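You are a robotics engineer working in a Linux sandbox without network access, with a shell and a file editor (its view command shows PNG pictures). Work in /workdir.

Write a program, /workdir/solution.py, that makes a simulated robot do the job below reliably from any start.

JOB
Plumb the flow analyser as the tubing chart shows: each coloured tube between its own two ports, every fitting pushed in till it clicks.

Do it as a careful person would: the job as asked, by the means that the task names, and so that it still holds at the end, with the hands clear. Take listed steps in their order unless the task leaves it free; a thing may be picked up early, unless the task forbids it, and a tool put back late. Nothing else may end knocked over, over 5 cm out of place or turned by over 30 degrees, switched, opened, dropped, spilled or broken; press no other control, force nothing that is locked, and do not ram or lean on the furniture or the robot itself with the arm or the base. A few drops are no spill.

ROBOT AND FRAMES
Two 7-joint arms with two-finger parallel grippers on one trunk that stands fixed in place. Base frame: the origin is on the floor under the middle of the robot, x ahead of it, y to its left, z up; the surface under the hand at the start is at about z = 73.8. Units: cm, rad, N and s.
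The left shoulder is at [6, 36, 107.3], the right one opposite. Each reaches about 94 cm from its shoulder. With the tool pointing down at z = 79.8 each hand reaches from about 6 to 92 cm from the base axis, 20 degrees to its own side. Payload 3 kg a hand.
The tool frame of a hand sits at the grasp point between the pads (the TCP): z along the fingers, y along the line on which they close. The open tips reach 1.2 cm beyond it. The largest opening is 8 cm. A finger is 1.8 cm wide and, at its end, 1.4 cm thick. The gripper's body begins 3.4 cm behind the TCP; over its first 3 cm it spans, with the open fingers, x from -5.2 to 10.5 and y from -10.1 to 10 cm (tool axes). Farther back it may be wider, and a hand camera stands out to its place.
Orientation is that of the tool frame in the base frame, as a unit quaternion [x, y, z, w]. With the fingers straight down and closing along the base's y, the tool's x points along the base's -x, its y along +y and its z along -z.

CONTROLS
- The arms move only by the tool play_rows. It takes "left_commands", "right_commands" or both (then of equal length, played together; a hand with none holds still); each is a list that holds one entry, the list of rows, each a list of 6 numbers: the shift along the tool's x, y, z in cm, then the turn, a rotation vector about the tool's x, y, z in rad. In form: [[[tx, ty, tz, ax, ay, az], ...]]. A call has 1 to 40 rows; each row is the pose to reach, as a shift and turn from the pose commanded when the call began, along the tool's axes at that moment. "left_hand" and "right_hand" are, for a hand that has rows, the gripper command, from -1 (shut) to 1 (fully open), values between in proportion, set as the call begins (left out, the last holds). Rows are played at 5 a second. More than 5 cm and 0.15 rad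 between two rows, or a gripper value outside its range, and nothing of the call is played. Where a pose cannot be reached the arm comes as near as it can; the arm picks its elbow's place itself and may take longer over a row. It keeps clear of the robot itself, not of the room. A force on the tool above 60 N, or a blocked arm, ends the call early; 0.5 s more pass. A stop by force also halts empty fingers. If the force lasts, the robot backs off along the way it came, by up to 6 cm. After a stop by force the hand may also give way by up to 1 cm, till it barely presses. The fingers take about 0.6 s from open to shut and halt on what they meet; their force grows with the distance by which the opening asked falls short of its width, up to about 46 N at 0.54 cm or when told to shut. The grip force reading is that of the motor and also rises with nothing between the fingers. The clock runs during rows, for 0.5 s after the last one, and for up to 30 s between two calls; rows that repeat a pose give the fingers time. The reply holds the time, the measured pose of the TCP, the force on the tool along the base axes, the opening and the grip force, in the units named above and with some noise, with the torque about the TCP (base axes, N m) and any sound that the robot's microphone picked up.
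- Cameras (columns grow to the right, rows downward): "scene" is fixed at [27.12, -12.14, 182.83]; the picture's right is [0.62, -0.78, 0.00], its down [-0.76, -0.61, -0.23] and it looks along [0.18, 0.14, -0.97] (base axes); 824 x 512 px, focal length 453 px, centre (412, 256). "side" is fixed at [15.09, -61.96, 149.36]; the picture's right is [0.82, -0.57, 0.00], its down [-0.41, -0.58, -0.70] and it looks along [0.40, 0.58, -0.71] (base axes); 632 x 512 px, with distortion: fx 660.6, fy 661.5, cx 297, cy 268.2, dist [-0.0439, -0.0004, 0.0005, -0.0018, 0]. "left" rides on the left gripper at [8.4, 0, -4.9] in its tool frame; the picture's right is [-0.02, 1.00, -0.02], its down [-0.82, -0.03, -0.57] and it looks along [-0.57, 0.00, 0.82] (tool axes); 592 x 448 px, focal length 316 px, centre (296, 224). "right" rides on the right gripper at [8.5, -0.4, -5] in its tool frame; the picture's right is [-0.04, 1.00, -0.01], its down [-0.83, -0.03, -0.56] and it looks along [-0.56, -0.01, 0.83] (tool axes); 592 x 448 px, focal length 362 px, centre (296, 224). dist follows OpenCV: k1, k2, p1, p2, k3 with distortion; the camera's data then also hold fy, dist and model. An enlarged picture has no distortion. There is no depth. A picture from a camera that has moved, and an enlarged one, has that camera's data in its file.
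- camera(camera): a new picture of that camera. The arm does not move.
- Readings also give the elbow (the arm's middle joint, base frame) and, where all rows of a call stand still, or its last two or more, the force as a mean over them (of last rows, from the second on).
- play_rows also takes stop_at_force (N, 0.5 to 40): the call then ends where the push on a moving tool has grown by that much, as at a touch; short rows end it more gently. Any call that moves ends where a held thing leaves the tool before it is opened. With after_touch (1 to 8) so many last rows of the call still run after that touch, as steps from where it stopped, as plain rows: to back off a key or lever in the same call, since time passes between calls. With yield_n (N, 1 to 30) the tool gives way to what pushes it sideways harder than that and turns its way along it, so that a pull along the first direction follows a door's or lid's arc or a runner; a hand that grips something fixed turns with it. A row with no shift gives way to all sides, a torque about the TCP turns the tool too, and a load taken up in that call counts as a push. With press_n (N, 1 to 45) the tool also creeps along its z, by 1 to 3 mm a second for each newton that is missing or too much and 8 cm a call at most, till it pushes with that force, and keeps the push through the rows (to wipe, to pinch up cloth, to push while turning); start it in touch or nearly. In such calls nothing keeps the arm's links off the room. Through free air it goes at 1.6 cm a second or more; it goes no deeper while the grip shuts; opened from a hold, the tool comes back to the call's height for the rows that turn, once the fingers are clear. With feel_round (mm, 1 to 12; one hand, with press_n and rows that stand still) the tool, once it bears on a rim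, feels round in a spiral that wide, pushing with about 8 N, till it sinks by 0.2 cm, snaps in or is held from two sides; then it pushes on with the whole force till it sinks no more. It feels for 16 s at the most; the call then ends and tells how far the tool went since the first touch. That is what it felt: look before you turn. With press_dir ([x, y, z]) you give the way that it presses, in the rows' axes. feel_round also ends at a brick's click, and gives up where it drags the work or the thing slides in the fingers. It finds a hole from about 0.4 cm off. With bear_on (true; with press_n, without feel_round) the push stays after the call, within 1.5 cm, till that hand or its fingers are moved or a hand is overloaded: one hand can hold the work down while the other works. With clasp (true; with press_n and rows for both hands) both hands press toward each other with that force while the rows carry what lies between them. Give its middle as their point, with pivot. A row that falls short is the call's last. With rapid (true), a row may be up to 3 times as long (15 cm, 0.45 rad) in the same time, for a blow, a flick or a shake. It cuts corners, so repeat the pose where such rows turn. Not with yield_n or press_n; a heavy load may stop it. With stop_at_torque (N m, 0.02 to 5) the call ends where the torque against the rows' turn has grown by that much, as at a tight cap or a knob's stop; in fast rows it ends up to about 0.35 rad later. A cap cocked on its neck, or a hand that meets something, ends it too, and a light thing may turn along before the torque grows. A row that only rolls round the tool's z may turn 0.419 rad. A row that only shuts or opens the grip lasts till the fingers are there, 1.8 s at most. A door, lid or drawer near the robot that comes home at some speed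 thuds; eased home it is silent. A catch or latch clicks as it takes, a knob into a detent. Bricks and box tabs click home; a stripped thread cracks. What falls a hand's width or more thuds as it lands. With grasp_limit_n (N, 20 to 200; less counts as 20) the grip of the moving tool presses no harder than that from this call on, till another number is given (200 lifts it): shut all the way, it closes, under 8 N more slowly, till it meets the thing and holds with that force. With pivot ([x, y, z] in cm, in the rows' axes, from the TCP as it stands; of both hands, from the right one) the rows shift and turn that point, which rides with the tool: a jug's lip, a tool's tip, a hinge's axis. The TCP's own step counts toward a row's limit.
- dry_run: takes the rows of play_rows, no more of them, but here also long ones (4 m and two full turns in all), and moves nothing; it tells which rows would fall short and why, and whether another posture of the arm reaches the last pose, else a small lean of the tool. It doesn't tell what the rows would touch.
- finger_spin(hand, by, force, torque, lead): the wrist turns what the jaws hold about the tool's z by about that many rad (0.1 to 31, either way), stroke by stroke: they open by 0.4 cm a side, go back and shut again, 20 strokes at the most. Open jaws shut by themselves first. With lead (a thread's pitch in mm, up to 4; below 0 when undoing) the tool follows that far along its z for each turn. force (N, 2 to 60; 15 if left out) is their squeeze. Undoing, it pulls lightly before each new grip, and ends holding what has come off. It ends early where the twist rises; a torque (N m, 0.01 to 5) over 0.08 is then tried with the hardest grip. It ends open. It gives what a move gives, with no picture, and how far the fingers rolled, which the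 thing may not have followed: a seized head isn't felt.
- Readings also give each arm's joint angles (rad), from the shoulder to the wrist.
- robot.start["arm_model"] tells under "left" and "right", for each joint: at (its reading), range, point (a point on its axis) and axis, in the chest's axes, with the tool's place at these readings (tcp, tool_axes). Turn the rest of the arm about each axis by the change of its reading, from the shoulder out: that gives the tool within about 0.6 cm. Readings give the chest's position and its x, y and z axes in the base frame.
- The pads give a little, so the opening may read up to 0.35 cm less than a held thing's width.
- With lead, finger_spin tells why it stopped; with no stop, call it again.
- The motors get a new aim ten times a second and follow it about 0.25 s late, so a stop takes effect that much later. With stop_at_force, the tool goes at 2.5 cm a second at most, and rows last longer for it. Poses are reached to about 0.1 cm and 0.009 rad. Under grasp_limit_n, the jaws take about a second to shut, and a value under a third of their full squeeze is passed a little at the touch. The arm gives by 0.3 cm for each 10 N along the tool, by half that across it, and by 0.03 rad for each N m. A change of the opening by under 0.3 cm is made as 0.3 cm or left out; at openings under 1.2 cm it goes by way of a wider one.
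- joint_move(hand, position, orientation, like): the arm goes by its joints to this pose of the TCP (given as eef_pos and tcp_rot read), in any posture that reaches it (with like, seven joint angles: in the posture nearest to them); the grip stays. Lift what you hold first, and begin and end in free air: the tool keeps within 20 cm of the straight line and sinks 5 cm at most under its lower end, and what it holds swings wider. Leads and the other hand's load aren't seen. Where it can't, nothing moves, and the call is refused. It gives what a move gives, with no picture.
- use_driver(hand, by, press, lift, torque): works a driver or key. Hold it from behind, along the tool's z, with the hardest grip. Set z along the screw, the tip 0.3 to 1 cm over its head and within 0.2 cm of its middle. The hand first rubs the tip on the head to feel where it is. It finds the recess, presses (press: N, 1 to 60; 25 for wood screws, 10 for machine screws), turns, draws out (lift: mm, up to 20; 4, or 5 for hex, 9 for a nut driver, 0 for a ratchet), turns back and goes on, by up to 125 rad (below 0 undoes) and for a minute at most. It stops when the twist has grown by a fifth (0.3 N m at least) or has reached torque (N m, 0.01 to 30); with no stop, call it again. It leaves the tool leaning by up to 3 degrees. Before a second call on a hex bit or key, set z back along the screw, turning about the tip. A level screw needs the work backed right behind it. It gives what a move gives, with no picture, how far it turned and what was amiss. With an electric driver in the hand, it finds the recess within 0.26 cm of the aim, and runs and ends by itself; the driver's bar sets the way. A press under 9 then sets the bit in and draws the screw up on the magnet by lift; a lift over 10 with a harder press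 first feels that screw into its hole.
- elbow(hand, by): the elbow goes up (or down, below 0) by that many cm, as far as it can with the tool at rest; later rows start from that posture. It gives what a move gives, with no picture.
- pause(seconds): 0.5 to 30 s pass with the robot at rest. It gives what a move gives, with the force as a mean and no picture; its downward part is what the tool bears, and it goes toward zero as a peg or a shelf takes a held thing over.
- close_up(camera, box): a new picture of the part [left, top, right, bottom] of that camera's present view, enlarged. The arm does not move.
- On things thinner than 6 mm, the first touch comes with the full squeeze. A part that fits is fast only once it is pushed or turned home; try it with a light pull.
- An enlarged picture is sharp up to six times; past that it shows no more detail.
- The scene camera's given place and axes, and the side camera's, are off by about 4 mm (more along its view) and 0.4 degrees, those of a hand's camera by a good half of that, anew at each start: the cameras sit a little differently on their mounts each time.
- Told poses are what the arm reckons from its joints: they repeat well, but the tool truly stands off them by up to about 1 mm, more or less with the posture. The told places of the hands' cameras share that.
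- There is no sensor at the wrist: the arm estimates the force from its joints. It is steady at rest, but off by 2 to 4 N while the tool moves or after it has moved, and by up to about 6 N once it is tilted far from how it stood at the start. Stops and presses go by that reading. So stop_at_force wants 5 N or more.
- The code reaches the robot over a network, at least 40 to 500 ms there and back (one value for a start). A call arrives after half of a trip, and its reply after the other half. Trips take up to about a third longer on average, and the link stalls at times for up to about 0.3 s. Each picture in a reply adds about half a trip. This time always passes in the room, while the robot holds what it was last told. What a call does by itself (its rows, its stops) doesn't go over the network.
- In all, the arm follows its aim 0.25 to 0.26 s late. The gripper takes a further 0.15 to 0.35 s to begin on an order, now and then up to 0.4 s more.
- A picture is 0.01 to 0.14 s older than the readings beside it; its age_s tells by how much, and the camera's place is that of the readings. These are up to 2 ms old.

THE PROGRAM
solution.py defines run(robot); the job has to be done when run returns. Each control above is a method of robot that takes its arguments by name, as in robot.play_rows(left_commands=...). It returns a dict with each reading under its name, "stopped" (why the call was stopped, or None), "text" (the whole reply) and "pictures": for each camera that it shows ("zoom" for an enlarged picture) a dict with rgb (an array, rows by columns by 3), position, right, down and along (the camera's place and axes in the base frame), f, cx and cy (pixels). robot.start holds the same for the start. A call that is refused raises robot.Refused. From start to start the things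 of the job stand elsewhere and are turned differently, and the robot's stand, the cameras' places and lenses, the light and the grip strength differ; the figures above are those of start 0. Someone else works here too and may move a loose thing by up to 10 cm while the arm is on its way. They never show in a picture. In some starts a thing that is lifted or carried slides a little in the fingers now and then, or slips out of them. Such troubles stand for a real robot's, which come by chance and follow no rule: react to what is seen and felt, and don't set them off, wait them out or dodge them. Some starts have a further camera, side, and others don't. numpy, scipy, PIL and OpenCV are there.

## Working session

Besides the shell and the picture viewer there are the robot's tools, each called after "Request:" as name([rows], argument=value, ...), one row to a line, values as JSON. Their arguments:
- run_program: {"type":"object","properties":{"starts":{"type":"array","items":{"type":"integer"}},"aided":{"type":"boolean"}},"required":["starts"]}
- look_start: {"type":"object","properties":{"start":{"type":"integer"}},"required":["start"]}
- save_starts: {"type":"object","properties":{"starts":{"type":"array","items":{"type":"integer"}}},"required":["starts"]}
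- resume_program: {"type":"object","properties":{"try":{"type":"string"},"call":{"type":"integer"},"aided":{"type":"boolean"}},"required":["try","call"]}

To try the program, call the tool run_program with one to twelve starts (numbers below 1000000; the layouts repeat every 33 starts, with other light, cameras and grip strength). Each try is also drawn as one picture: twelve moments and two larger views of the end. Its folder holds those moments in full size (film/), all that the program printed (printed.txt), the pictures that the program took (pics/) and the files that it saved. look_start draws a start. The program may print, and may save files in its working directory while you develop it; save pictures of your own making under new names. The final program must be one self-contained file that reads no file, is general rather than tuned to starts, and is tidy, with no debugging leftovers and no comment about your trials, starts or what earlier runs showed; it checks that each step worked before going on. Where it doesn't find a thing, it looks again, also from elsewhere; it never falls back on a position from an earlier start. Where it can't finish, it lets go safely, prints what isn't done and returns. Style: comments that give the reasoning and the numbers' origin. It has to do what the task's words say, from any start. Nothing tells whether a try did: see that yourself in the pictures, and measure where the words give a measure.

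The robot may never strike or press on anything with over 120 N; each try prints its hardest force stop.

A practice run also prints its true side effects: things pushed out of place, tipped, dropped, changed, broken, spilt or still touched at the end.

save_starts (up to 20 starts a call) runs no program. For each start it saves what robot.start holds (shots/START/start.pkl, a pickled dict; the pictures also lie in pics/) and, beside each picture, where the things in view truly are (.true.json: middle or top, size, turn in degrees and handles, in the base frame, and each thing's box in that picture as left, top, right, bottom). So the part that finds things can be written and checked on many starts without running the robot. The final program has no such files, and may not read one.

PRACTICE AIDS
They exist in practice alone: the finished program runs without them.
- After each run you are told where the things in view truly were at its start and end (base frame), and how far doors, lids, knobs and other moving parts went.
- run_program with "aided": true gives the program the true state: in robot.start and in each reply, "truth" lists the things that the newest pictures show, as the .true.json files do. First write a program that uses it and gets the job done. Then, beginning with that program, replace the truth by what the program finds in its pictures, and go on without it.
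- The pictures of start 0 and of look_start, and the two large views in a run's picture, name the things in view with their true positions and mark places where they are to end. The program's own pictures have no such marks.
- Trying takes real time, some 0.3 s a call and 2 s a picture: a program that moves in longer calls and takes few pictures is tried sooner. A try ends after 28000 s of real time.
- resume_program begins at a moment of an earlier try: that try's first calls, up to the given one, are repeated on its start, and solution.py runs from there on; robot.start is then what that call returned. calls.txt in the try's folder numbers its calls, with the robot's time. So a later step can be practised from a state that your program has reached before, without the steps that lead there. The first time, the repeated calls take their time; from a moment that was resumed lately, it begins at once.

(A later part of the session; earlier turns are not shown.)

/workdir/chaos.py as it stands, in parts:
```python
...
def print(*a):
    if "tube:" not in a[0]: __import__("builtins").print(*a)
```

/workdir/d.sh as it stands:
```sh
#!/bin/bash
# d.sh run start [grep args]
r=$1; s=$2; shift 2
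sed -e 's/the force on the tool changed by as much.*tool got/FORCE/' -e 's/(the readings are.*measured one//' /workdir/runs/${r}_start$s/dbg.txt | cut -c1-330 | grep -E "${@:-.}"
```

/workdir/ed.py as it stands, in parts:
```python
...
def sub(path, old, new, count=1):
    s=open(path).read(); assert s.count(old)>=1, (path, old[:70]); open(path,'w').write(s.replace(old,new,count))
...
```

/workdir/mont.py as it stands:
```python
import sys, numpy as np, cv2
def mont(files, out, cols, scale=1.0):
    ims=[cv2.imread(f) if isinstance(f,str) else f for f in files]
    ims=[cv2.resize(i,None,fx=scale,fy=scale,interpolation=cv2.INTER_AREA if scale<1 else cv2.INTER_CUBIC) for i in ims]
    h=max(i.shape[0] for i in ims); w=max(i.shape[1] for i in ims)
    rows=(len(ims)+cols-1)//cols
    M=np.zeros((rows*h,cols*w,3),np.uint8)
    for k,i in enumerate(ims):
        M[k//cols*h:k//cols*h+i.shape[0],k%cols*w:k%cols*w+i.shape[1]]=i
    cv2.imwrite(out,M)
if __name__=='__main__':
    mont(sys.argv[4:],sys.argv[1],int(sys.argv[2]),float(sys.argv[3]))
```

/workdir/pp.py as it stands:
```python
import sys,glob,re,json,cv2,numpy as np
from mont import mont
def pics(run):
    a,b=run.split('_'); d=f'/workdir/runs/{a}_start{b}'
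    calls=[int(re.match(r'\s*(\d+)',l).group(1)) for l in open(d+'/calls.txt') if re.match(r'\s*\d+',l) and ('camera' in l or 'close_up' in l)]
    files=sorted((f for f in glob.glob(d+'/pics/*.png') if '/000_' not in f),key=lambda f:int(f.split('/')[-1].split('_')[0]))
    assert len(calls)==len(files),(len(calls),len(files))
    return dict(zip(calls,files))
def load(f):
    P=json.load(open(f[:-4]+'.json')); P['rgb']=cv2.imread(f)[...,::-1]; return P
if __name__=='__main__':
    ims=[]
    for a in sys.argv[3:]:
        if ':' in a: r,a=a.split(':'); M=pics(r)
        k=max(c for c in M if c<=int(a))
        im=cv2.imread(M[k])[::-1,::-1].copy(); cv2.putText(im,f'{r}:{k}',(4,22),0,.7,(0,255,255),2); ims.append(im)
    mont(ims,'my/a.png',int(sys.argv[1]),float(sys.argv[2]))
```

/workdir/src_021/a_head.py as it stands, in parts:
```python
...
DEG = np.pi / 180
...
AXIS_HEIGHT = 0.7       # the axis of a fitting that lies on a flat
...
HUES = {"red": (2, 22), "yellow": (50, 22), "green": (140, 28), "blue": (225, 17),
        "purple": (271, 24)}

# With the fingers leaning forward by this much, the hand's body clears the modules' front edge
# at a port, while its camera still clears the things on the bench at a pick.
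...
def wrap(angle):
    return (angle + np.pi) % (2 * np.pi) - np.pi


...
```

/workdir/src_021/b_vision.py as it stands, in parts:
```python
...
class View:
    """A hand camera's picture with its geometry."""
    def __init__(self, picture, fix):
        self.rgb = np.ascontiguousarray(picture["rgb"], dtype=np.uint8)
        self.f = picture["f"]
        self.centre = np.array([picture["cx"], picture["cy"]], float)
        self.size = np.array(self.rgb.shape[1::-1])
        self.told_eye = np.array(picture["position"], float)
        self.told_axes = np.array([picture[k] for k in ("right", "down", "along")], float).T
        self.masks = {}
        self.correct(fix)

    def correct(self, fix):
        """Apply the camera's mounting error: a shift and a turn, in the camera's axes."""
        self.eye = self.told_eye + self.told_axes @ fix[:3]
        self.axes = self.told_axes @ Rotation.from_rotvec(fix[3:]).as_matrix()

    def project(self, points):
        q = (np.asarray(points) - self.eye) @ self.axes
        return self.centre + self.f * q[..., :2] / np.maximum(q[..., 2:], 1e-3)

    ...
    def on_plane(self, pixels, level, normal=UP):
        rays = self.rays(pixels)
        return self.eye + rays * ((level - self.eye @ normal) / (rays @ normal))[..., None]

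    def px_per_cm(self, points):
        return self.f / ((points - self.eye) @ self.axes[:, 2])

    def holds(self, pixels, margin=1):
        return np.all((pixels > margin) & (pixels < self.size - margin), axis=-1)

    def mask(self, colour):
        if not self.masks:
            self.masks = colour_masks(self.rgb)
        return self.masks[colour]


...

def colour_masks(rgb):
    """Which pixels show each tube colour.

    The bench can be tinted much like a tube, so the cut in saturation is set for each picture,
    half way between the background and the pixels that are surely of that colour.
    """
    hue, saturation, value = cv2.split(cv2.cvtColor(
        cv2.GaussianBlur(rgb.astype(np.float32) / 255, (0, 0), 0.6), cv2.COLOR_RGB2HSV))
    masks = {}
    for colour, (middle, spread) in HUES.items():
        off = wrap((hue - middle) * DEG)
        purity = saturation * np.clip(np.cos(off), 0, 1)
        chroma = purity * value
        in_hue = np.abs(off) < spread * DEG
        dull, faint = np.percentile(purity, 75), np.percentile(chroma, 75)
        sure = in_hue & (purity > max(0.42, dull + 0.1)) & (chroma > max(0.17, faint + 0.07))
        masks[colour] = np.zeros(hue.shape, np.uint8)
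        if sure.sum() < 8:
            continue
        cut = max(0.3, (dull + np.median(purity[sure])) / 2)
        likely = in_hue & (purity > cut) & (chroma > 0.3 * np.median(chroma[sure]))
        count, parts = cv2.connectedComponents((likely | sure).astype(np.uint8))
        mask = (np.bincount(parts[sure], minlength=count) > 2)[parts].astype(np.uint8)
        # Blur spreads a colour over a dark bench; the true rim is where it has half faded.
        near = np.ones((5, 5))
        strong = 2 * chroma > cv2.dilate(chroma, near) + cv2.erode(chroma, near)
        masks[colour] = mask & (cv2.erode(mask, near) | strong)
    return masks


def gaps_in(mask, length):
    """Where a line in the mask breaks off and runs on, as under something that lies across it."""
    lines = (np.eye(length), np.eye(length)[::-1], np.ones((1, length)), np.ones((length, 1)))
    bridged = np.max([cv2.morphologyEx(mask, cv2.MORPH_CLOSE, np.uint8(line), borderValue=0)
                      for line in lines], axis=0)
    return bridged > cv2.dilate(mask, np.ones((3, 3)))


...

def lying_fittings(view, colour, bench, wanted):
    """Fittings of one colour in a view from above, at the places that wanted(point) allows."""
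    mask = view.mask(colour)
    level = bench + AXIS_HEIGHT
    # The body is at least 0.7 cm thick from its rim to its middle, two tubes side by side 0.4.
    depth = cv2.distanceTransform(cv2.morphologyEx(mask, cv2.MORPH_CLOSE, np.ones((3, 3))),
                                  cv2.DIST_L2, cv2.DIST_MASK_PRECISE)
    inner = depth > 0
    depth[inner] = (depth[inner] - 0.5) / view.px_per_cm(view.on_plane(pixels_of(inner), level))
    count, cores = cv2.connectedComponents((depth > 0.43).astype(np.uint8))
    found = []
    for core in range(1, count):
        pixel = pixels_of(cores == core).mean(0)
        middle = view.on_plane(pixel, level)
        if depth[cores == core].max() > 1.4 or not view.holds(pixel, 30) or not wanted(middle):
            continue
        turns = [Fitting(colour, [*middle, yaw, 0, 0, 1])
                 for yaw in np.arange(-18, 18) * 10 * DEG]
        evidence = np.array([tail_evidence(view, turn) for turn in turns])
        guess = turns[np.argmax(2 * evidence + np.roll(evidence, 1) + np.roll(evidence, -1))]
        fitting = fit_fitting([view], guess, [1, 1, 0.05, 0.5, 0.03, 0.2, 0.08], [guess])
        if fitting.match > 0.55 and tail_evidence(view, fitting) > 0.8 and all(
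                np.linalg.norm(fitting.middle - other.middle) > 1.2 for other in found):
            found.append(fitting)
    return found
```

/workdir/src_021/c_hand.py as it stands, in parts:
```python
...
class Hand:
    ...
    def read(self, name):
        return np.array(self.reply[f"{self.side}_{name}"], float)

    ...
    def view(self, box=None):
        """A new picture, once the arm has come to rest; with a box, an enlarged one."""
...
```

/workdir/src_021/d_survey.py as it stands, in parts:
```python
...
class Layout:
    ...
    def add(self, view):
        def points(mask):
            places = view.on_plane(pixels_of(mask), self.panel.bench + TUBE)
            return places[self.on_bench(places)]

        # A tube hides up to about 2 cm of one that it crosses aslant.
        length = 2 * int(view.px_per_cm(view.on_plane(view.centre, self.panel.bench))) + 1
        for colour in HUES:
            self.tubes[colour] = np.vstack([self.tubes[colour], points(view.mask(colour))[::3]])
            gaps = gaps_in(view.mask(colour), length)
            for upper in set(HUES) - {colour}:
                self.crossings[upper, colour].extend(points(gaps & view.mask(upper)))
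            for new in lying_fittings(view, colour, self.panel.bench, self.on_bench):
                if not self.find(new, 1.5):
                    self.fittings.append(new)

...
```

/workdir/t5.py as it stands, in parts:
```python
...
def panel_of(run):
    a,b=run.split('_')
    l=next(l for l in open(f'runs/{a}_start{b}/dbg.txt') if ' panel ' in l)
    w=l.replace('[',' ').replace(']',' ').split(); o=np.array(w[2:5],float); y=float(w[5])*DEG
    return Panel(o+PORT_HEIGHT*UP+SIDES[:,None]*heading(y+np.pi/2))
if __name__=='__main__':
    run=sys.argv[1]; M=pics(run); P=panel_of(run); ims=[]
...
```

```bash
cd /workdir && cat ed.py; cat > e1.py <<'E'
from ed import *
sub(B,'''    mask = view.mask(colour)
    level = bench + AXIS_HEIGHT
    # The body is at least 0.7 cm thick from its rim to its middle, two tubes side by side 0.4.
    depth = cv2.distanceTransform(cv2.morphologyEx(mask, cv2.MORPH_CLOSE, np.ones((3, 3))),
                                  cv2.DIST_L2, cv2.DIST_MASK_PRECISE)
''','''    level = bench + AXIS_HEIGHT
    # The body is at least 0.7 cm thick from its rim to its middle, two tubes side by side 0.4.
    depth = cv2.distanceTransform(solid_mask(view, colour, level),
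                                  cv2.DIST_L2, cv2.DIST_MASK_PRECISE)
''')
sub(B,'''def lying_fittings(''','''def solid_mask(view, colour, level):
    """A colour's mask with the fittings' top faces filled in where glare has bleached them:
    they are strips under 1 cm wide, as bright as the colour beside them and faintly of its hue."""
    def closed(mask, width):
        return cv2.morphologyEx(mask, cv2.MORPH_CLOSE, np.ones((width, width)))

    mask, width = view.mask(colour), int(1.3 * view.px_per_cm(view.on_plane(view.centre, level))) | 1
    hue, saturation, value = view.hsv
    tinted = (np.abs(wrap((hue - HUES[colour][0]) * DEG)) < 45 * DEG) & (saturation > 0.06)
    bright = value > 0.95 * cv2.dilate(value * mask, np.ones((width, width)))
    return closed(mask | closed(mask, width) & tinted & bright, 3)


def lying_fittings(''')
sub(B,'''        self.masks = {}
        self.correct(fix)''','''        self.hsv = cv2.split(cv2.cvtColor(
            cv2.GaussianBlur(self.rgb.astype(np.float32) / 255, (0, 0), 0.6), cv2.COLOR_RGB2HSV))
        self.masks = {}
        self.correct(fix)''')
sub(B,'colour_masks(self.rgb)','colour_masks(*self.hsv)')
sub(B,'def colour_masks(rgb):','def colour_masks(hue, saturation, value):')
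sub(B,'''    hue, saturation, value = cv2.split(cv2.cvtColor(
        cv2.GaussianBlur(rgb.astype(np.float32) / 255, (0, 0), 0.6), cv2.COLOR_RGB2HSV))
    masks = {}''','''    masks = {}''')
E
python3 e1.py; nproc; head -c 1500 runs/021_start34/calls.txt; ls runs/021_start34 runs/021_start34/pics | head -30; cat runs/021_start34/pics/$(ls runs/021_start34/pics | grep json | sed -n 30p)
```

```text
A,B,C,D,J,Z=[f'/workdir/src/{n}.py' for n in ('a_head','b_vision','c_hand','d_survey','e_job','z_dbg')]
def sub(path, old, new, count=1):
    s=open(path).read(); assert s.count(old)>=1, (path, old[:70]); open(path,'w').write(s.replace(old,new,count))
def between(path, a, b, new):
    s=open(path).read(); i=s.index(a); j=s.index(b,i) if b else len(s); open(path,'w').write(s[:i]+new+s[j:])
2
1 1.7 s play_rows
2 3.1 s pause
3 3.6 s camera
4 5.8 s play_rows
5 7.3 s pause
6 7.7 s camera
7 10.9 s play_rows
8 13.4 s play_rows
9 14.8 s pause
10 15.3 s camera
11 17.5 s play_rows
12 18.6 s play_rows
13 20.1 s pause
14 20.5 s camera
15 22.6 s play_rows
16 24.0 s pause
17 24.5 s camera
18 28.7 s play_rows
19 32.4 s play_rows
20 33.8 s pause
21 34.2 s camera
22 36.5 s play_rows
23 38.0 s pause
24 38.4 s camera
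25 40.6 s play_rows
26 42.4 s pause
27 42.9 s camera
28 45.5 s play_rows
29 47.0 s pause
30 47.5 s camera
31 52.6 s play_rows
32 56.5 s play_rows
33 57.9 s pause
34 58.4 s camera
35 63.6 s play_rows
36 67.3 s play_rows
37 68.8 s pause
38 69.2 s camera
39 73.3 s play_rows
40 74.7 s pause
41 75.1 s camera
42 82.6 s play_rows
43 86.5 s play_rows
44 88.0 s pause
45 88.4 s camera
46 92.1 s play_rows
47 97.0 s play_rows
48 98.5 s pause
49 98.9 s camera
50 101.0 s play_rows
51 102.9 s play_rows
52 105.4 s play_rows
53 107.8 s play_rows
54 110.7 s play_rows
55 126.7 s play_rows
56 129.8 s play_rows
57 132.6 s play_rows
58 136.1 s play_rows
59 139.1 s play_rows
60 140.5 s pause
61 141.0 s close_up
62 145.1 s play_rows
63 147.4 s play_rows
64 148.7 s play_rows
65 149.8 s play_rows
66 150.9 s play_rows
67 152.1 s play_rows
68 153.2 s play_rows
69 154.4 s play_rows
70 155.5 s play_rows
71 156.7 s play_rows
72 157.8 s play_rows
73 159.0 s play_rows
74 160.2 s play_rows
75 162.5 s play_rows
76 168.2 s play_rows
77 170.7 s play_rows
78 172.2 s pause
79 172.7 s camera
80 175.7 s playruns/021_start34:
calls.txt
dbg.txt
film
film.png
pics
printed.txt
solution.py
states.pkl

runs/021_start34/pics:
000_left.json
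000_left.png
000_right.json
000_right.png
000_scene.json
000_scene.png
000_side.json
000_side.png
003_left.json
003_left.png
007_right.json
007_right.png
012_left.json
012_left.png
017_left.json
017_left.png
021_left.json
021_left.png
027_right.json
{"position": [50.03, 17.42, 113.33], "right": [-0.0252, 0.9962, 0.0834], "down": [0.9402, -0.0047, 0.3403], "along": [0.3395, 0.087, -0.9366], "f": 373.5, "cx": 296.0, "cy": 224.0, "age_s": 0.037}
```

```bash
cd /workdir && cat > t9.py <<'E'
import sys,glob,re,pickle,time
import numpy as np, cv2
from multiprocessing import Pool
from pp import pics,load
def ns(d):
    g={}; exec(''.join(open(f'{d}/{n}.py').read() for n in ('a_head','b_vision','c_hand','d_survey')),g); return g
OLD,NEW=ns('src_021'),ns('src')
from t5 import panel_of
cv2.setNumThreads(1)
def det(g,pic,P,gain):
    p=dict(pic); p['rgb']=np.clip(pic['rgb']*gain,0,255)
    v=g['View'](p,np.zeros(6)); L=g['Layout'](P)
    return [(c,f.middle,f.yaw,f.match) for c in g['HUES'] for f in g['lying_fittings'](v,c,P.bench,L.on_bench)]
def work(run):
    M=pics(run); P=panel_of(run); out=[]
    ks=[]
    for k,f in M.items():
        pic=load(f)
        if k>30 and 'zoom' not in f and pic['along'][2]<-0.85 and pic['position'][2]>P.bench+26: ks.append(k)
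    for k in ks[::int(sys.argv[1])]:
        pic=load(M[k])
        out.append((run,k,{(n,gain):det(g,pic,P,gain) for n,g in (('old',OLD),('new',NEW)) for gain in (1.0,1.4)}))
    return out
if __name__=='__main__':
    runs=[re.sub('start','',d.split('/')[-1]) for r in ('013','017','021') for d in sorted(glob.glob(f'runs/{r}_*'))]
    R=sum(Pool(2).map(work,runs,1),[])
    pickle.dump(R,open('my/t9.pkl','wb'))
    for key in R[0][2]: print(key,sum(len(r[2][key]) for r in R))
    def minus(a,b): return [(x[0],*x[1][:2].round().tolist(),round(float(x[3]),2)) for x in a if not any(x[0]==y[0] and np.linalg.norm(x[1]-y[1])<1 for y in b)]
    for run,k,d in R:
        for nm,x in (('gained',minus(d['new',1.0],d['old',1.0])),('lost',minus(d['old',1.0],d['new',1.0])),('lost@1.4',minus(d['new',1.0],d['new',1.4])),('gain@1.4',minus(d['new',1.4],d['new',1.0]))):
            if x: print(run,k,nm,x)
E
time OMP_NUM_THREADS=1 OPENBLAS_NUM_THREADS=1 python3 t9.py 4
```

```text
('old', 1.0) 816
('old', 1.4) 768
('new', 1.0) 824
('new', 1.4) 811
013_1 34 lost@1.4 [('purple', 70.0, 1.0, 0.97)]
013_1 132 lost [('green', 62.0, -29.0, 0.78)]
013_1 132 gain@1.4 [('green', 62.0, -29.0, 0.8)]
013_12 434 gain@1.4 [('red', 66.0, 18.0, 0.65)]
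013_12 446 gain@1.4 [('red', 66.0, 18.0, 0.63)]
013_12 458 gain@1.4 [('red', 66.0, 18.0, 0.62)]
017_37 153 gain@1.4 [('yellow', 49.0, 25.0, 0.77)]
017_38 381 gained [('green', 55.0, -34.0, 0.65)]
017_41 36 lost@1.4 [('purple', 68.0, 1.0, 0.9)]
017_41 284 lost@1.4 [('green', 67.0, -30.0, 0.75)]
017_42 34 lost@1.4 [('purple', 57.0, -7.0, 0.9)]
017_45 360 lost [('green', 44.0, -45.0, 0.72)]
021_33 79 lost@1.4 [('yellow', 62.0, 32.0, 0.75)]
021_34 34 gained [('yellow', 59.0, 21.0, 0.77), ('yellow', 61.0, 12.0, 0.77)]
021_34 34 lost@1.4 [('yellow', 59.0, 21.0, 0.77), ('yellow', 61.0, 12.0, 0.77), ('purple', 70.0, 0.0, 0.88), ('purple', 73.0, -8.0, 0.97)]
021_34 79 gained [('yellow', 61.0, 12.0, 0.73), ('yellow', 63.0, 17.0, 0.78)]
021_34 79 lost@1.4 [('yellow', 61.0, 12.0, 0.73), ('yellow', 63.0, 17.0, 0.78), ('purple', 70.0, 0.0, 0.88)]
021_34 271 lost@1.4 [('blue', 67.0, -6.0, 0.82)]
021_34 317 gained [('yellow', 59.0, 13.0, 0.83)]
021_34 317 lost@1.4 [('yellow', 59.0, 13.0, 0.83)]
021_34 507 gained [('yellow', 56.0, 3.0, 0.82), ('yellow', 57.0, -0.0, 0.75)]
021_34 507 lost@1.4 [('yellow', 56.0, 3.0, 0.82), ('yellow', 57.0, -0.0, 0.75)]
021_34 608 gained [('yellow', 57.0, 13.0, 0.78)]
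021_34 608 lost@1.4 [('yellow', 57.0, 13.0, 0.78)]
021_34 667 gained [('yellow', 62.0, 8.0, 0.97)]
021_34 667 lost@1.4 [('yellow', 62.0, 8.0, 0.97)]
021_47 488 gain@1.4 [('green', 63.0, -36.0, 0.62)]
021_50 278 gain@1.4 [('green', 66.0, -19.0, 0.82)]
021_51 137 lost@1.4 [('yellow', 60.0, 31.0, 1.0)]
021_52 272 lost@1.4 [('blue', 55.0, -13.0, 0.83)]
real	8m3.644s
user	14m53.119s
sys	0m3.519s
```

```bash
cd /workdir && cat > t10.py <<'E'
import sys
from t5 import *
ims=[]
for a in sys.argv[1:]:
    run,k,col,x,y,gain=a.split(':'); M=pics(run); P=panel_of(run)
    p=load(M[int(k)]); p['rgb']=np.clip(p['rgb']*float(gain),0,255); v=View(p,np.zeros(6))
    c=v.project(np.array([float(x),float(y),P.bench+.7])).astype(int)
    def crop(im):
        im=cv2.copyMakeBorder(im,50,50,50,50,0); return cv2.resize(im[c[1]+15:c[1]+85,c[0]+15:c[0]+85],(210,210),interpolation=0)[::-1,::-1].copy()
    m=v.mask(col); s=solid_mask(v,col,P.bench+.7)
    print(a,[(f.middle[:2].round().tolist(),round(float(f.match),2)) for f in lying_fittings(v,col,P.bench,lambda p:True)])
    ims+=[crop(v.rgb[...,::-1].copy()),crop(np.dstack([m*255,m*255,s*255]).astype(np.uint8))]
mont(ims,'my/a.png',6,1)
E
python3 t10.py 013_1:132:green:62:-29:1 017_45:360:green:44:-45:1 013_1:34:purple:70:1:1.4 017_42:34:purple:57:-7:1.4 021_34:271:blue:67:-6:1.4 021_52:272:blue:55:-13:1.4 021_51:137:yellow:60:31:1.4 021_34:608:yellow:57:13:1.4 017_41:284:green:67:-30:1.4
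```

```text
013_1:132:green:62:-29:1 [([63.0, -21.0], 0.93)]
017_45:360:green:44:-45:1 [([50.0, -38.0], 0.98)]
013_1:34:purple:70:1:1.4 [([73.0, -7.0], 0.98)]
017_42:34:purple:57:-7:1.4 [([56.0, -16.0], 0.83)]
021_34:271:blue:67:-6:1.4 []
021_52:272:blue:55:-13:1.4 [([54.0, -21.0], 1.0)]
021_51:137:yellow:60:31:1.4 [([56.0, 23.0], 0.77)]
021_34:608:yellow:57:13:1.4 [([80.0, -2.0], 0.63)]
017_41:284:green:67:-30:1.4 [([70.0, -38.0], 0.93)]
```

View /workdir/my/a.png

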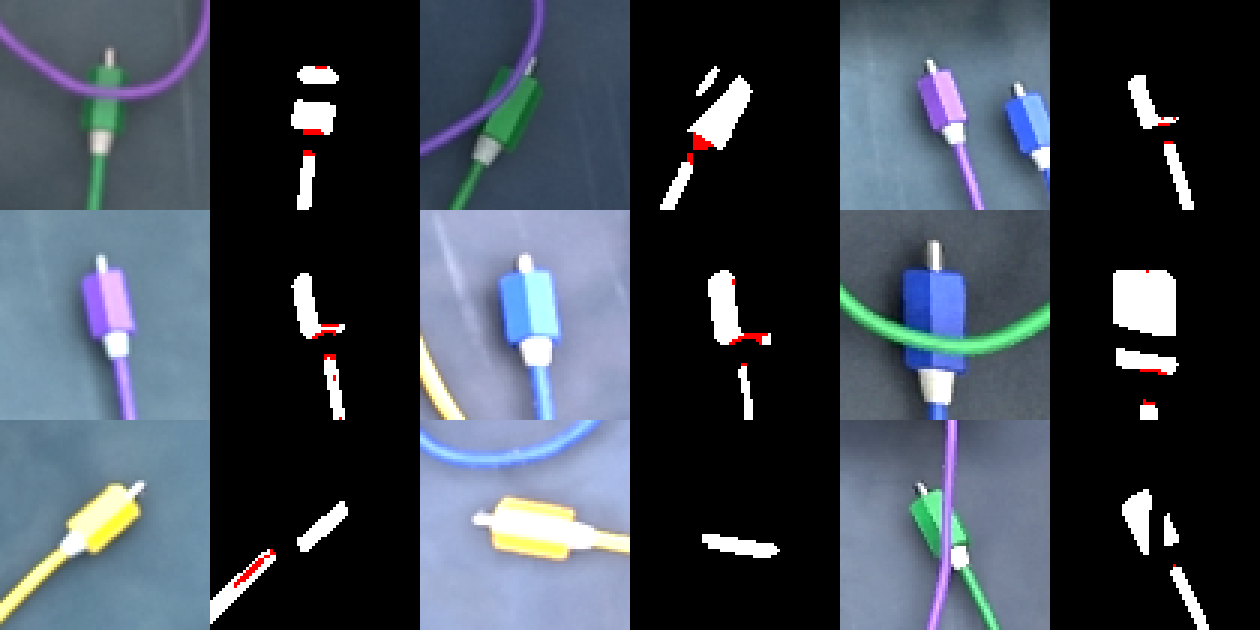

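```bash
cd /workdir && cp src_021/b_vision.py src/ && cat > e1.py <<'E'
from ed import *
sub(B,'''    mask = view.mask(colour)
    level = bench + AXIS_HEIGHT
    # The body is at least 0.7 cm thick from its rim to its middle, two tubes side by side 0.4.
    depth = cv2.distanceTransform(cv2.morphologyEx(mask, cv2.MORPH_CLOSE, np.ones((3, 3))),
                                  cv2.DIST_L2, cv2.DIST_MASK_PRECISE)
''','''    mask, level = view.mask(colour), bench + AXIS_HEIGHT
    # Glare can bleach the top face altogether: a white strip, under 1 cm wide, within the colour.
    strip = np.ones((view.span(1.3, level),) * 2)
    mask = closed(mask | closed(mask, strip) & (view.rgb.max(2) > 255 * GLARE), np.ones((3, 3)))
    # The body is at least 0.7 cm thick from its rim to its middle, two tubes side by side 0.4.
    depth = cv2.distanceTransform(mask, cv2.DIST_L2, cv2.DIST_MASK_PRECISE)
''')
sub(B,'''    def holds(self''','''    def span(self, length, level):
        """An odd number of pixels for a length in the middle of the picture, at this height."""
        return int(length * self.px_per_cm(self.on_plane(self.centre, level))) | 1

    def holds(self''')
sub(B,'''def colour_masks(rgb):''','''def closed(image, shape):
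    """The image with the dips filled in that this shape doesn't fit into."""
    return cv2.morphologyEx(image, cv2.MORPH_CLOSE, np.uint8(shape), borderValue=0)


def colour_masks(rgb):''')
sub(B,'''        count, parts = cv2.connectedComponents((likely | sure).astype(np.uint8))
''','''        # An overexposed face is paler and off in hue, yet purer than white under a colour cast.
        pale = (value > GLARE) & (purity > max(0.25, dull + 0.06)) & (np.abs(off) < 1.6 * spread * DEG)
        count, parts = cv2.connectedComponents((sure | likely | pale).astype(np.uint8))
''')
sub(B,'''    bridged = np.max([cv2.morphologyEx(mask, cv2.MORPH_CLOSE, np.uint8(line), borderValue=0)
                      for line in lines], axis=0)
    return bridged > cv2.dilate(mask, np.ones((3, 3)))''','''    return np.max([closed(mask, line) for line in lines], 0) > cv2.dilate(mask, np.ones((3, 3)))''')
sub(A,'''        "purple": (271, 24)}
''','''        "purple": (271, 24)}
GLARE = 0.96            # from this share of full brightness on, a pixel is overexposed
''')
sub(D,'''        length = 2 * int(view.px_per_cm(view.on_plane(view.centre, self.panel.bench))) + 1
''','''        length = view.span(2, self.panel.bench)
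''')
E
python3 e1.py; sed -i 's/s=solid_mask(v,col,P.bench+.7)/s=closed(m|closed(m,np.ones((v.span(1.3,P.bench),)*2))\&(v.rgb.max(2)>245),np.ones((3,3)))/' t10.py;  python3 t10.py 013_1:132:green:62:-29:1 021_34:608:yellow:57:13:1.15 013_1:34:purple:70:1:1.4 017_42:34:purple:57:-7:1.4 021_34:271:blue:67:-6:1.4 021_52:272:blue:55:-13:1.4 021_51:137:yellow:60:31:1.4 021_34:608:yellow:57:13:1.4 017_41:284:green:67:-30:1.4
```

```text
013_1:132:green:62:-29:1 [([62.0, -29.0], 0.78), ([63.0, -21.0], 0.93)]
021_34:608:yellow:57:13:1.15 [([57.0, 13.0], 0.75), ([79.0, -2.0], 0.63)]
013_1:34:purple:70:1:1.4 [([70.0, 1.0], 0.92), ([73.0, -7.0], 0.98)]
017_42:34:purple:57:-7:1.4 [([57.0, -7.0], 0.85), ([56.0, -16.0], 0.83)]
021_34:271:blue:67:-6:1.4 []
021_52:272:blue:55:-13:1.4 [([54.0, -21.0], 1.0), ([55.0, -13.0], 0.67)]
021_51:137:yellow:60:31:1.4 [([56.0, 23.0], 0.77)]
021_34:608:yellow:57:13:1.4 [([79.0, -2.0], 0.72)]
017_41:284:green:67:-30:1.4 [([67.0, -30.0], 0.75), ([70.0, -38.0], 0.93)]
```

View /workdir/my/a.png

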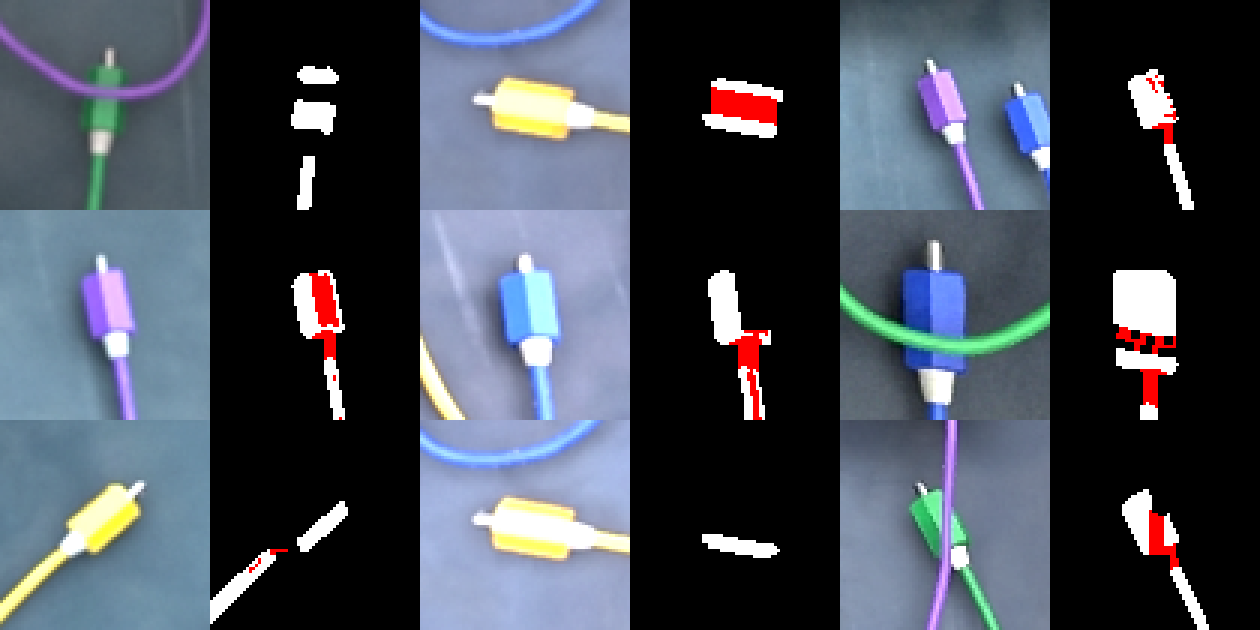

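Request:
save_starts(starts=[66,67,68,69,70,71,72,73,74,75,76,77,78,79,80,81,82,83,84,85])

```text
shots/66: start.pkl, pics/000_scene.true.json, pics/000_right.true.json, pics/000_left.true.json, pics/000_side.true.json
shots/67: start.pkl, pics/000_scene.true.json, pics/000_right.true.json, pics/000_left.true.json, pics/000_side.true.json
shots/68: start.pkl, pics/000_scene.true.json, pics/000_right.true.json, pics/000_left.true.json, pics/000_side.true.json
shots/69: start.pkl, pics/000_scene.true.json, pics/000_right.true.json, pics/000_left.true.json, pics/000_side.true.json
shots/70: start.pkl, pics/000_scene.true.json, pics/000_right.true.json, pics/000_left.true.json, pics/000_side.true.json
shots/71: start.pkl, pics/000_scene.true.json, pics/000_right.true.json, pics/000_left.true.json, pics/000_side.true.json
shots/72: start.pkl, pics/000_scene.true.json, pics/000_right.true.json, pics/000_left.true.json, pics/000_side.true.json
shots/73: start.pkl, pics/000_scene.true.json, pics/000_right.true.json, pics/000_left.true.json, pics/000_side.true.json
shots/74: start.pkl, pics/000_scene.true.json, pics/000_right.true.json, pics/000_left.true.json, pics/000_side.true.json
shots/75: start.pkl, pics/000_scene.true.json, pics/000_right.true.json, pics/000_left.true.json, pics/000_side.true.json
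shots/76: start.pkl, pics/000_scene.true.json, pics/000_right.true.json, pics/000_left.true.json, pics/000_side.true.json
shots/77: start.pkl, pics/000_scene.true.json, pics/000_right.true.json, pics/000_left.true.json, pics/000_side.true.json
shots/78: start.pkl, pics/000_scene.true.json, pics/000_right.true.json, pics/000_left.true.json, pics/000_side.true.json
shots/79: start.pkl, pics/000_scene.true.json, pics/000_right.true.json, pics/000_left.true.json, pics/000_side.true.json
shots/80: start.pkl, pics/000_scene.true.json, pics/000_right.true.json, pics/000_left.true.json, pics/000_side.true.json
shots/81: start.pkl, pics/000_scene.true.json, pics/000_right.true.json, pics/000_left.true.json, pics/000_side.true.json
shots/82: start.pkl, pics/000_scene.true.json, pics/000_right.true.json, pics/000_left.true.json, pics/000_side.true.json
shots/83: start.pkl, pics/000_scene.true.json, pics/000_right.true.json, pics/000_left.true.json, pics/000_side.true.json
shots/84: start.pkl, pics/000_scene.true.json, pics/000_right.true.json, pics/000_left.true.json, pics/000_side.true.json
shots/85: start.pkl, pics/000_scene.true.json, pics/000_right.true.json, pics/000_left.true.json, pics/000_side.true.json
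```

Request:
save_starts(starts=[99,100,101,102,103,104,105,106,107,108,109,110,111,112,113,114,115,116,117,118])

```text
shots/99: start.pkl, pics/000_scene.true.json, pics/000_right.true.json, pics/000_left.true.json, pics/000_side.true.json
shots/100: start.pkl, pics/000_scene.true.json, pics/000_right.true.json, pics/000_left.true.json, pics/000_side.true.json
shots/101: start.pkl, pics/000_scene.true.json, pics/000_right.true.json, pics/000_left.true.json, pics/000_side.true.json
shots/102: start.pkl, pics/000_scene.true.json, pics/000_right.true.json, pics/000_left.true.json, pics/000_side.true.json
shots/103: start.pkl, pics/000_scene.true.json, pics/000_right.true.json, pics/000_left.true.json, pics/000_side.true.json
shots/104: start.pkl, pics/000_scene.true.json, pics/000_right.true.json, pics/000_left.true.json, pics/000_side.true.json
shots/105: start.pkl, pics/000_scene.true.json, pics/000_right.true.json, pics/000_left.true.json, pics/000_side.true.json
shots/106: start.pkl, pics/000_scene.true.json, pics/000_right.true.json, pics/000_left.true.json, pics/000_side.true.json
shots/107: start.pkl, pics/000_scene.true.json, pics/000_right.true.json, pics/000_left.true.json, pics/000_side.true.json
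shots/108: start.pkl, pics/000_scene.true.json, pics/000_right.true.json, pics/000_left.true.json, pics/000_side.true.json
shots/109: start.pkl, pics/000_scene.true.json, pics/000_right.true.json, pics/000_left.true.json, pics/000_side.true.json
shots/110: start.pkl, pics/000_scene.true.json, pics/000_right.true.json, pics/000_left.true.json, pics/000_side.true.json
shots/111: start.pkl, pics/000_scene.true.json, pics/000_right.true.json, pics/000_left.true.json, pics/000_side.true.json
shots/112: start.pkl, pics/000_scene.true.json, pics/000_right.true.json, pics/000_left.true.json, pics/000_side.true.json
shots/113: start.pkl, pics/000_scene.true.json, pics/000_right.true.json, pics/000_left.true.json, pics/000_side.true.json
shots/114: start.pkl, pics/000_scene.true.json, pics/000_right.true.json, pics/000_left.true.json, pics/000_side.true.json
shots/115: start.pkl, pics/000_scene.true.json, pics/000_right.true.json, pics/000_left.true.json, pics/000_side.true.json
shots/116: start.pkl, pics/000_scene.true.json, pics/000_right.true.json, pics/000_left.true.json, pics/000_side.true.json
shots/117: start.pkl, pics/000_scene.true.json, pics/000_right.true.json, pics/000_left.true.json, pics/000_side.true.json
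shots/118: start.pkl, pics/000_scene.true.json, pics/000_right.true.json, pics/000_left.true.json, pics/000_side.true.json
```

```bash
cd /workdir && python3 -c "
import json
for t in json.load(open('shots/66/pics/000_left.true.json'))[:3]: print(t)
" 2>&1 | cut -c1-400; head -c 600 shots/66/pics/000_left.true.json; cat > t11.py <<'E'
import glob,cv2,numpy as np
from mont import mont
R=[]
for d in glob.glob('shots/*')+glob.glob('runs/017_*')+glob.glob('runs/021_*'):
    for s in ('left','right'):
        f=f'{d}/pics/000_{s}.png'; im=cv2.imread(f)
        R.append((np.mean(im.max(2)>245),im.mean(),f))
R.sort(key=lambda r:-r[1])
print(len(R)); 
for r in R[:12]+R[-8:]: print(f'{r[0]:.3f} {r[1]:.0f}',r[2])
print([ (i,r) for i,r in enumerate(R) if 'start34' in r[2]])
ims=[]
for r in R[:6]+R[-3:]:
    im=cv2.imread(r[2])[::-1,::-1].copy(); cv2.putText(im,r[2].split('/')[1]+r[2][-9:-4],(4,22),0,.7,(0,0,255),2); ims.append(im)
mont(ims,'my/a.png',3,.8)
E
python3 t11.py
```

```text
Traceback (most recent call last):
  File "<string>", line 3, in <module>
    for t in json.load(open('shots/66/pics/000_left.true.json'))[:3]: print(t)
             ~~~~~~~~~~~~~~~~~~~~~~~~~~~~~~~~~~~~~~~~~~~~~~~~~~~^^^^
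KeyError: slice(None, 3, None)
{"time_s": 0.0, "things": [{"name": "red analyser tube", "centre": [44.0, 8.5, 74.1], "corners": [[53.4, 7.4, 74.5], [50.5, 15.3, 74.5], [37.9, 9.2, 74.0], [39.5, 3.7, 74.0]], "top_z": 74.5, "box": [133, 0, 267, 121]}, {"name": "red tube fitting", "centre": [52.4, 16.0, 74.5], "size": [1.6, 1.4, 4.2], "yaw": -70.0, "tilt": 90, "foot_top_z": [73.8, 75.2], "box": [260, 99, 282, 141]}, {"name": "red tube fitting", "centre": [55.2, 8.0, 74.5], "size": [1.6, 1.4, 4.2], "yaw": -70.0, "tilt": 90, "foot_top_z": [73.8, 75.2], "box": [182, 120, 205, 159]}, {"name": "blue analyser tube", "centre": [50.4,160
0.118 135 shots/69/pics/000_right.png
0.092 133 runs/021_start34/pics/000_left.png
0.077 132 shots/77/pics/000_right.png
0.134 129 shots/70/pics/000_right.png
0.141 128 shots/6/pics/000_right.png
0.048 123 shots/77/pics/000_left.png
0.002 121 shots/82/pics/000_right.png
0.003 121 shots/7/pics/000_right.png
0.038 121 shots/1/pics/000_right.png
0.075 120 shots/19/pics/000_right.png
0.124 119 runs/017_start42/pics/000_right.png
0.081 118 runs/017_start35/pics/000_right.png
0.000 85 shots/80/pics/000_left.png
0.000 84 shots/101/pics/000_left.png
0.000 83 shots/4/pics/000_left.png
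0.000 81 shots/7/pics/000_left.png
0.000 80 shots/114/pics/000_left.png
0.000 80 runs/017_start39/pics/000_right.png
0.000 78 runs/017_start45/pics/000_left.png
0.002 76 runs/017_start38/pics/000_left.png
[(1, (np.float64(0.0921550736003861), np.float64(132.84431557673744), 'runs/021_start34/pics/000_left.png')), (77, (np.float64(0.024214225386100387), np.float64(102.21470047055985), 'runs/021_start34/pics/000_right.png'))]
```

View /workdir/my/a.png

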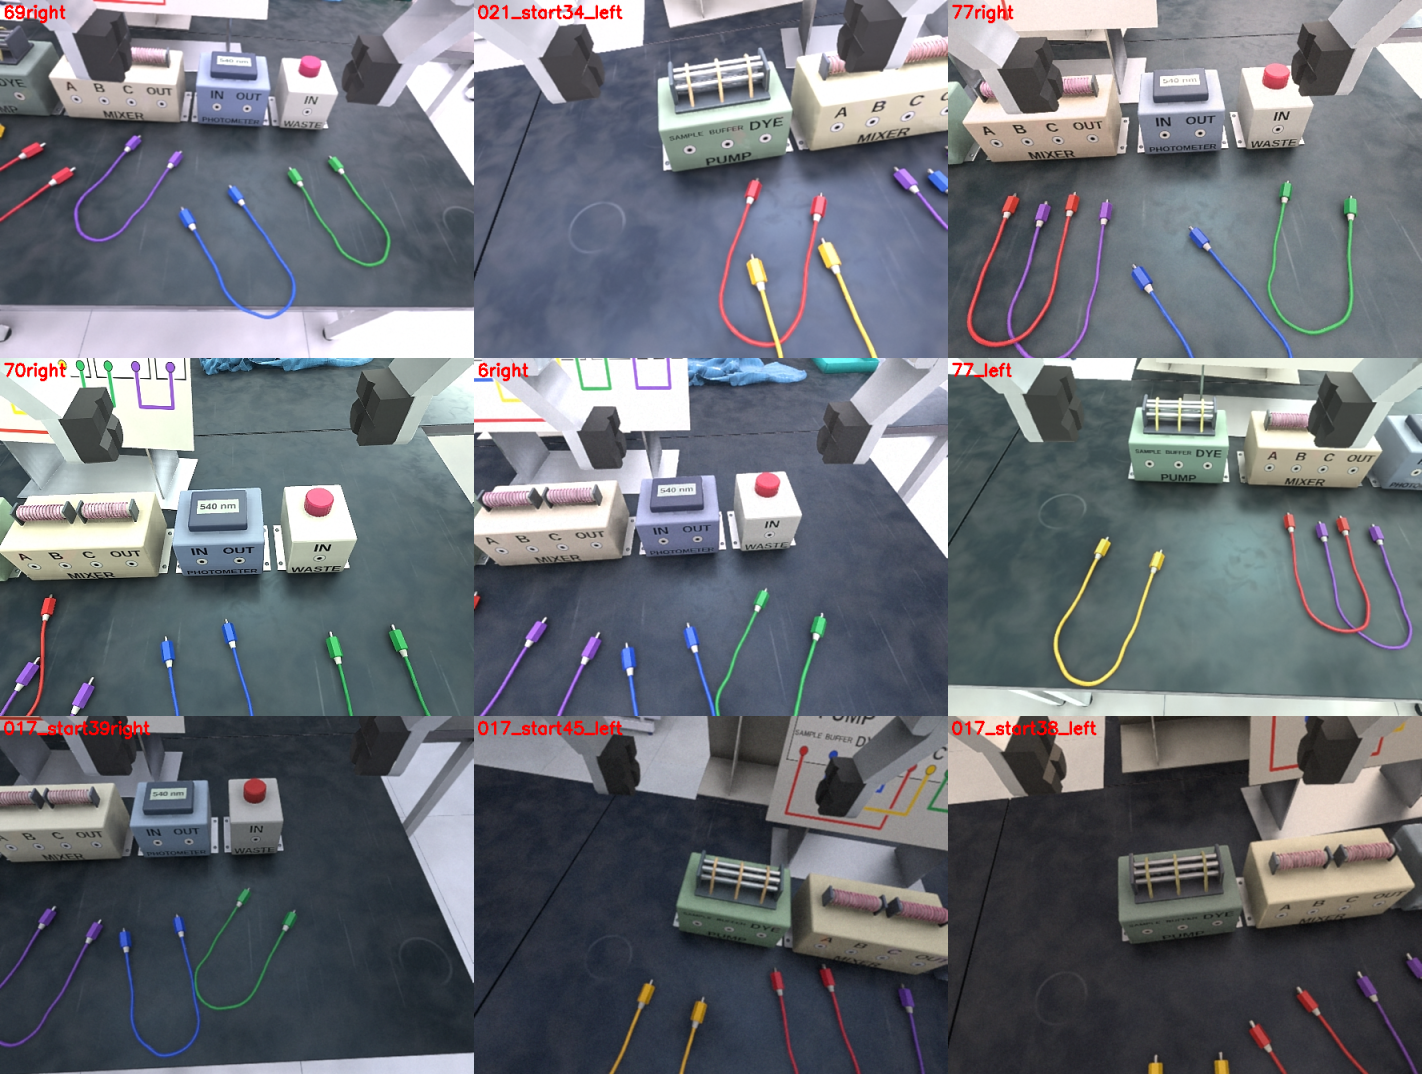

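```bash
cd /workdir && ./d.sh 021 51 | sed -n '/^#2[0-2][0-9] scan/,/^#32[0-9]/p' | head -50; echo; ./d.sh 021 52 | sed -n '/^#5[7-9][0-9] scan/,/^#68[0-9]/p' | head -50; python3 pp.py 3 0.8 021_51:228 232 251 021_52:600 606 634
```

```text
#224 scan [(r,16,-1,-3),(r,15,2,-32),(g,21,-28,20),(g,18,-36,21),(b,6,-16,14),(b,4,-24,13)]
#224 order [r,b,g] 9.39
#224 options [3.59 3.98 4.53 12.86]
#224 == red 4 left t 424.20
#232 two m0.85 s1.029 p1 r0 err [-0.03 0.05 -0.04] y-0 truep0
#235 MOVE left stopped in row 7 (left hand): FORCE [] [54.34 2.28 76.63] [54.34 2.24 75.74] [1.50 -0.40 3.00] 2.63
#235 TROUBLE red the fingers came down on something
#243 cross [b/p:2,p/b:4]
#243 scan [(r,16,-1,-4),(r,15,2,-33),(g,21,-28,20),(g,18,-36,21),(b,6,-16,12),(b,4,-24,13)]
#243 order [r,b,g] 11.60
#243 options [7.59 7.98 4.53 12.86]
#243 == red 0 left t 467.30
#251 two m0.85 s1.027 p1 r59 err [-0.02 0.03 -0.06] y-0 truep0
#254 MOVE left stopped in row 7 (left hand): FORCE [] [55.84 5.33 76.50] [55.78 5.38 75.70] [0.80 0.50 3.50] 2.63
#254 TROUBLE red the fingers came down on something
#262 cross [p/b:5]
#262 scan [(r,16,-1,-5),(r,15,2,-33),(g,21,-28,21),(g,18,-36,20),(b,6,-16,15),(b,4,-24,16)]
#262 order [r,b,g] 13.42
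#262 options [7.59 7.98 8.53 16.86]
#262 == red 4 left t 513.30
#270 two m0.83 s1.026 p1 r1 err [-0.03 0.06 -0.05] y-0 truep0
#273 MOVE left stopped in row 6 (left hand): FORCE [] [54.39 2.21 76.59] [54.33 2.26 75.71] [-0.70 1.60 3.30] 2.63
#273 TROUBLE red the fingers came down on something
#281 cross [p/b:2]
#281 scan [(r,16,-1,-5),(r,15,2,-33),(g,21,-28,21),(g,18,-36,21),(b,6,-16,14),(b,4,-24,13)]
#281 order [r,b,g] 14.48
#281 options [11.59 11.98 8.53 16.86]
#281 == red 0 left t 557.10
#289 two m0.83 s1.022 p2 r59 err [0.03 0.02 -0.09] y1 truep0
#292 MOVE left stopped in row 8 (left hand): FORCE [] [55.41 5.50 76.49] [55.45 5.57 75.65] [1.40 0.90 3.30] 2.66
#292 TROUBLE red the fingers came down on something
#300 cross [b/p:2,p/b:4]
#300 scan [(r,16,-1,-7),(r,15,2,-32),(g,21,-28,20),(g,18,-36,21),(b,6,-16,14),(b,4,-24,14)]
#300 order [r,b,g] 15.34
#300 options [12.73 13.12 12.53 20.86]
#300 == red 0 left t 601.30
#304 blocked 2.29 2
#304 shift 1.00 [18.41 3.73 1.25] -33.76 0.00 by [2.60 1.50 0.00] 0.90
#310 tube 0.28 [0.04 0.15 0.04]
#323 cross [b/p:1,p/b:5]

#594 scan [(b,17,-10,-1),(b,19,-23,-29)]
#594 order [b] 14.01
#594 options [19.44 27.29 6.54 6.66]
#594 == blue 3 left t 1298.20
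#603 two m0.83 s0.987 p-1 r1 err [0.09 -0.04 0.12] y-0 truep0
#607 grasp 1.43 short 0.01 cost 0.00 lean 19.48 askew -0.00 [-0.70 -0.20 -1.60] 62.80 [0.69 1.07 0.31 1.38 -0.80 0.49 0.89]
#609 TROUBLE blue the left arm stopped short
#622 cross [g/b:52,b/g:2]
#622 scan [(b,17,-10,-4),(b,19,-23,-27)]
#622 order [b] 14.48
#622 options [19.43 27.29 10.49 10.61]
#622 == blue 3 left t 1371.40
#631 two m0.82 s0.989 p1 r60 err [0.21 -0.10 0.01] y1 truep0
#635 grasp 1.46 short -0.01 cost 0.00 lean 20.88 askew -0.00 [0.50 -1.10 -1.70] 62.60 [0.75 1.07 0.23 1.38 -0.77 0.47 0.96]
#637 TROUBLE blue the left arm stopped short
#650 cross [g/b:58]
#650 scan [(b,17,-10,-2),(b,19,-23,-24)]
#650 order [b] 14.89
#650 options [19.44 27.29 14.44 14.55]
#650 == blue 3 left t 1443.90
#655 blocked 0.00 2
#655 shift 1.00 [22.73 -21.88 1.25] -26.61 0.00 by [-0.00 3.00 0.00] 0.90
#661 tube 0.30 [-0.13 -0.11 0.16]
#674 cross [y/r:4,g/b:53,b/g:2]
#674 scan [(b,17,-10,-3),(b,19,-21,-21)]
#674 order [b] 8.37
#674 options [19.44 27.29 7.78 7.98]
#674 == blue 3 left t 1503.00
#683 two m0.87 s0.986 p2 r60 err [0.15 -0.09 0.07] y0 truep0
```

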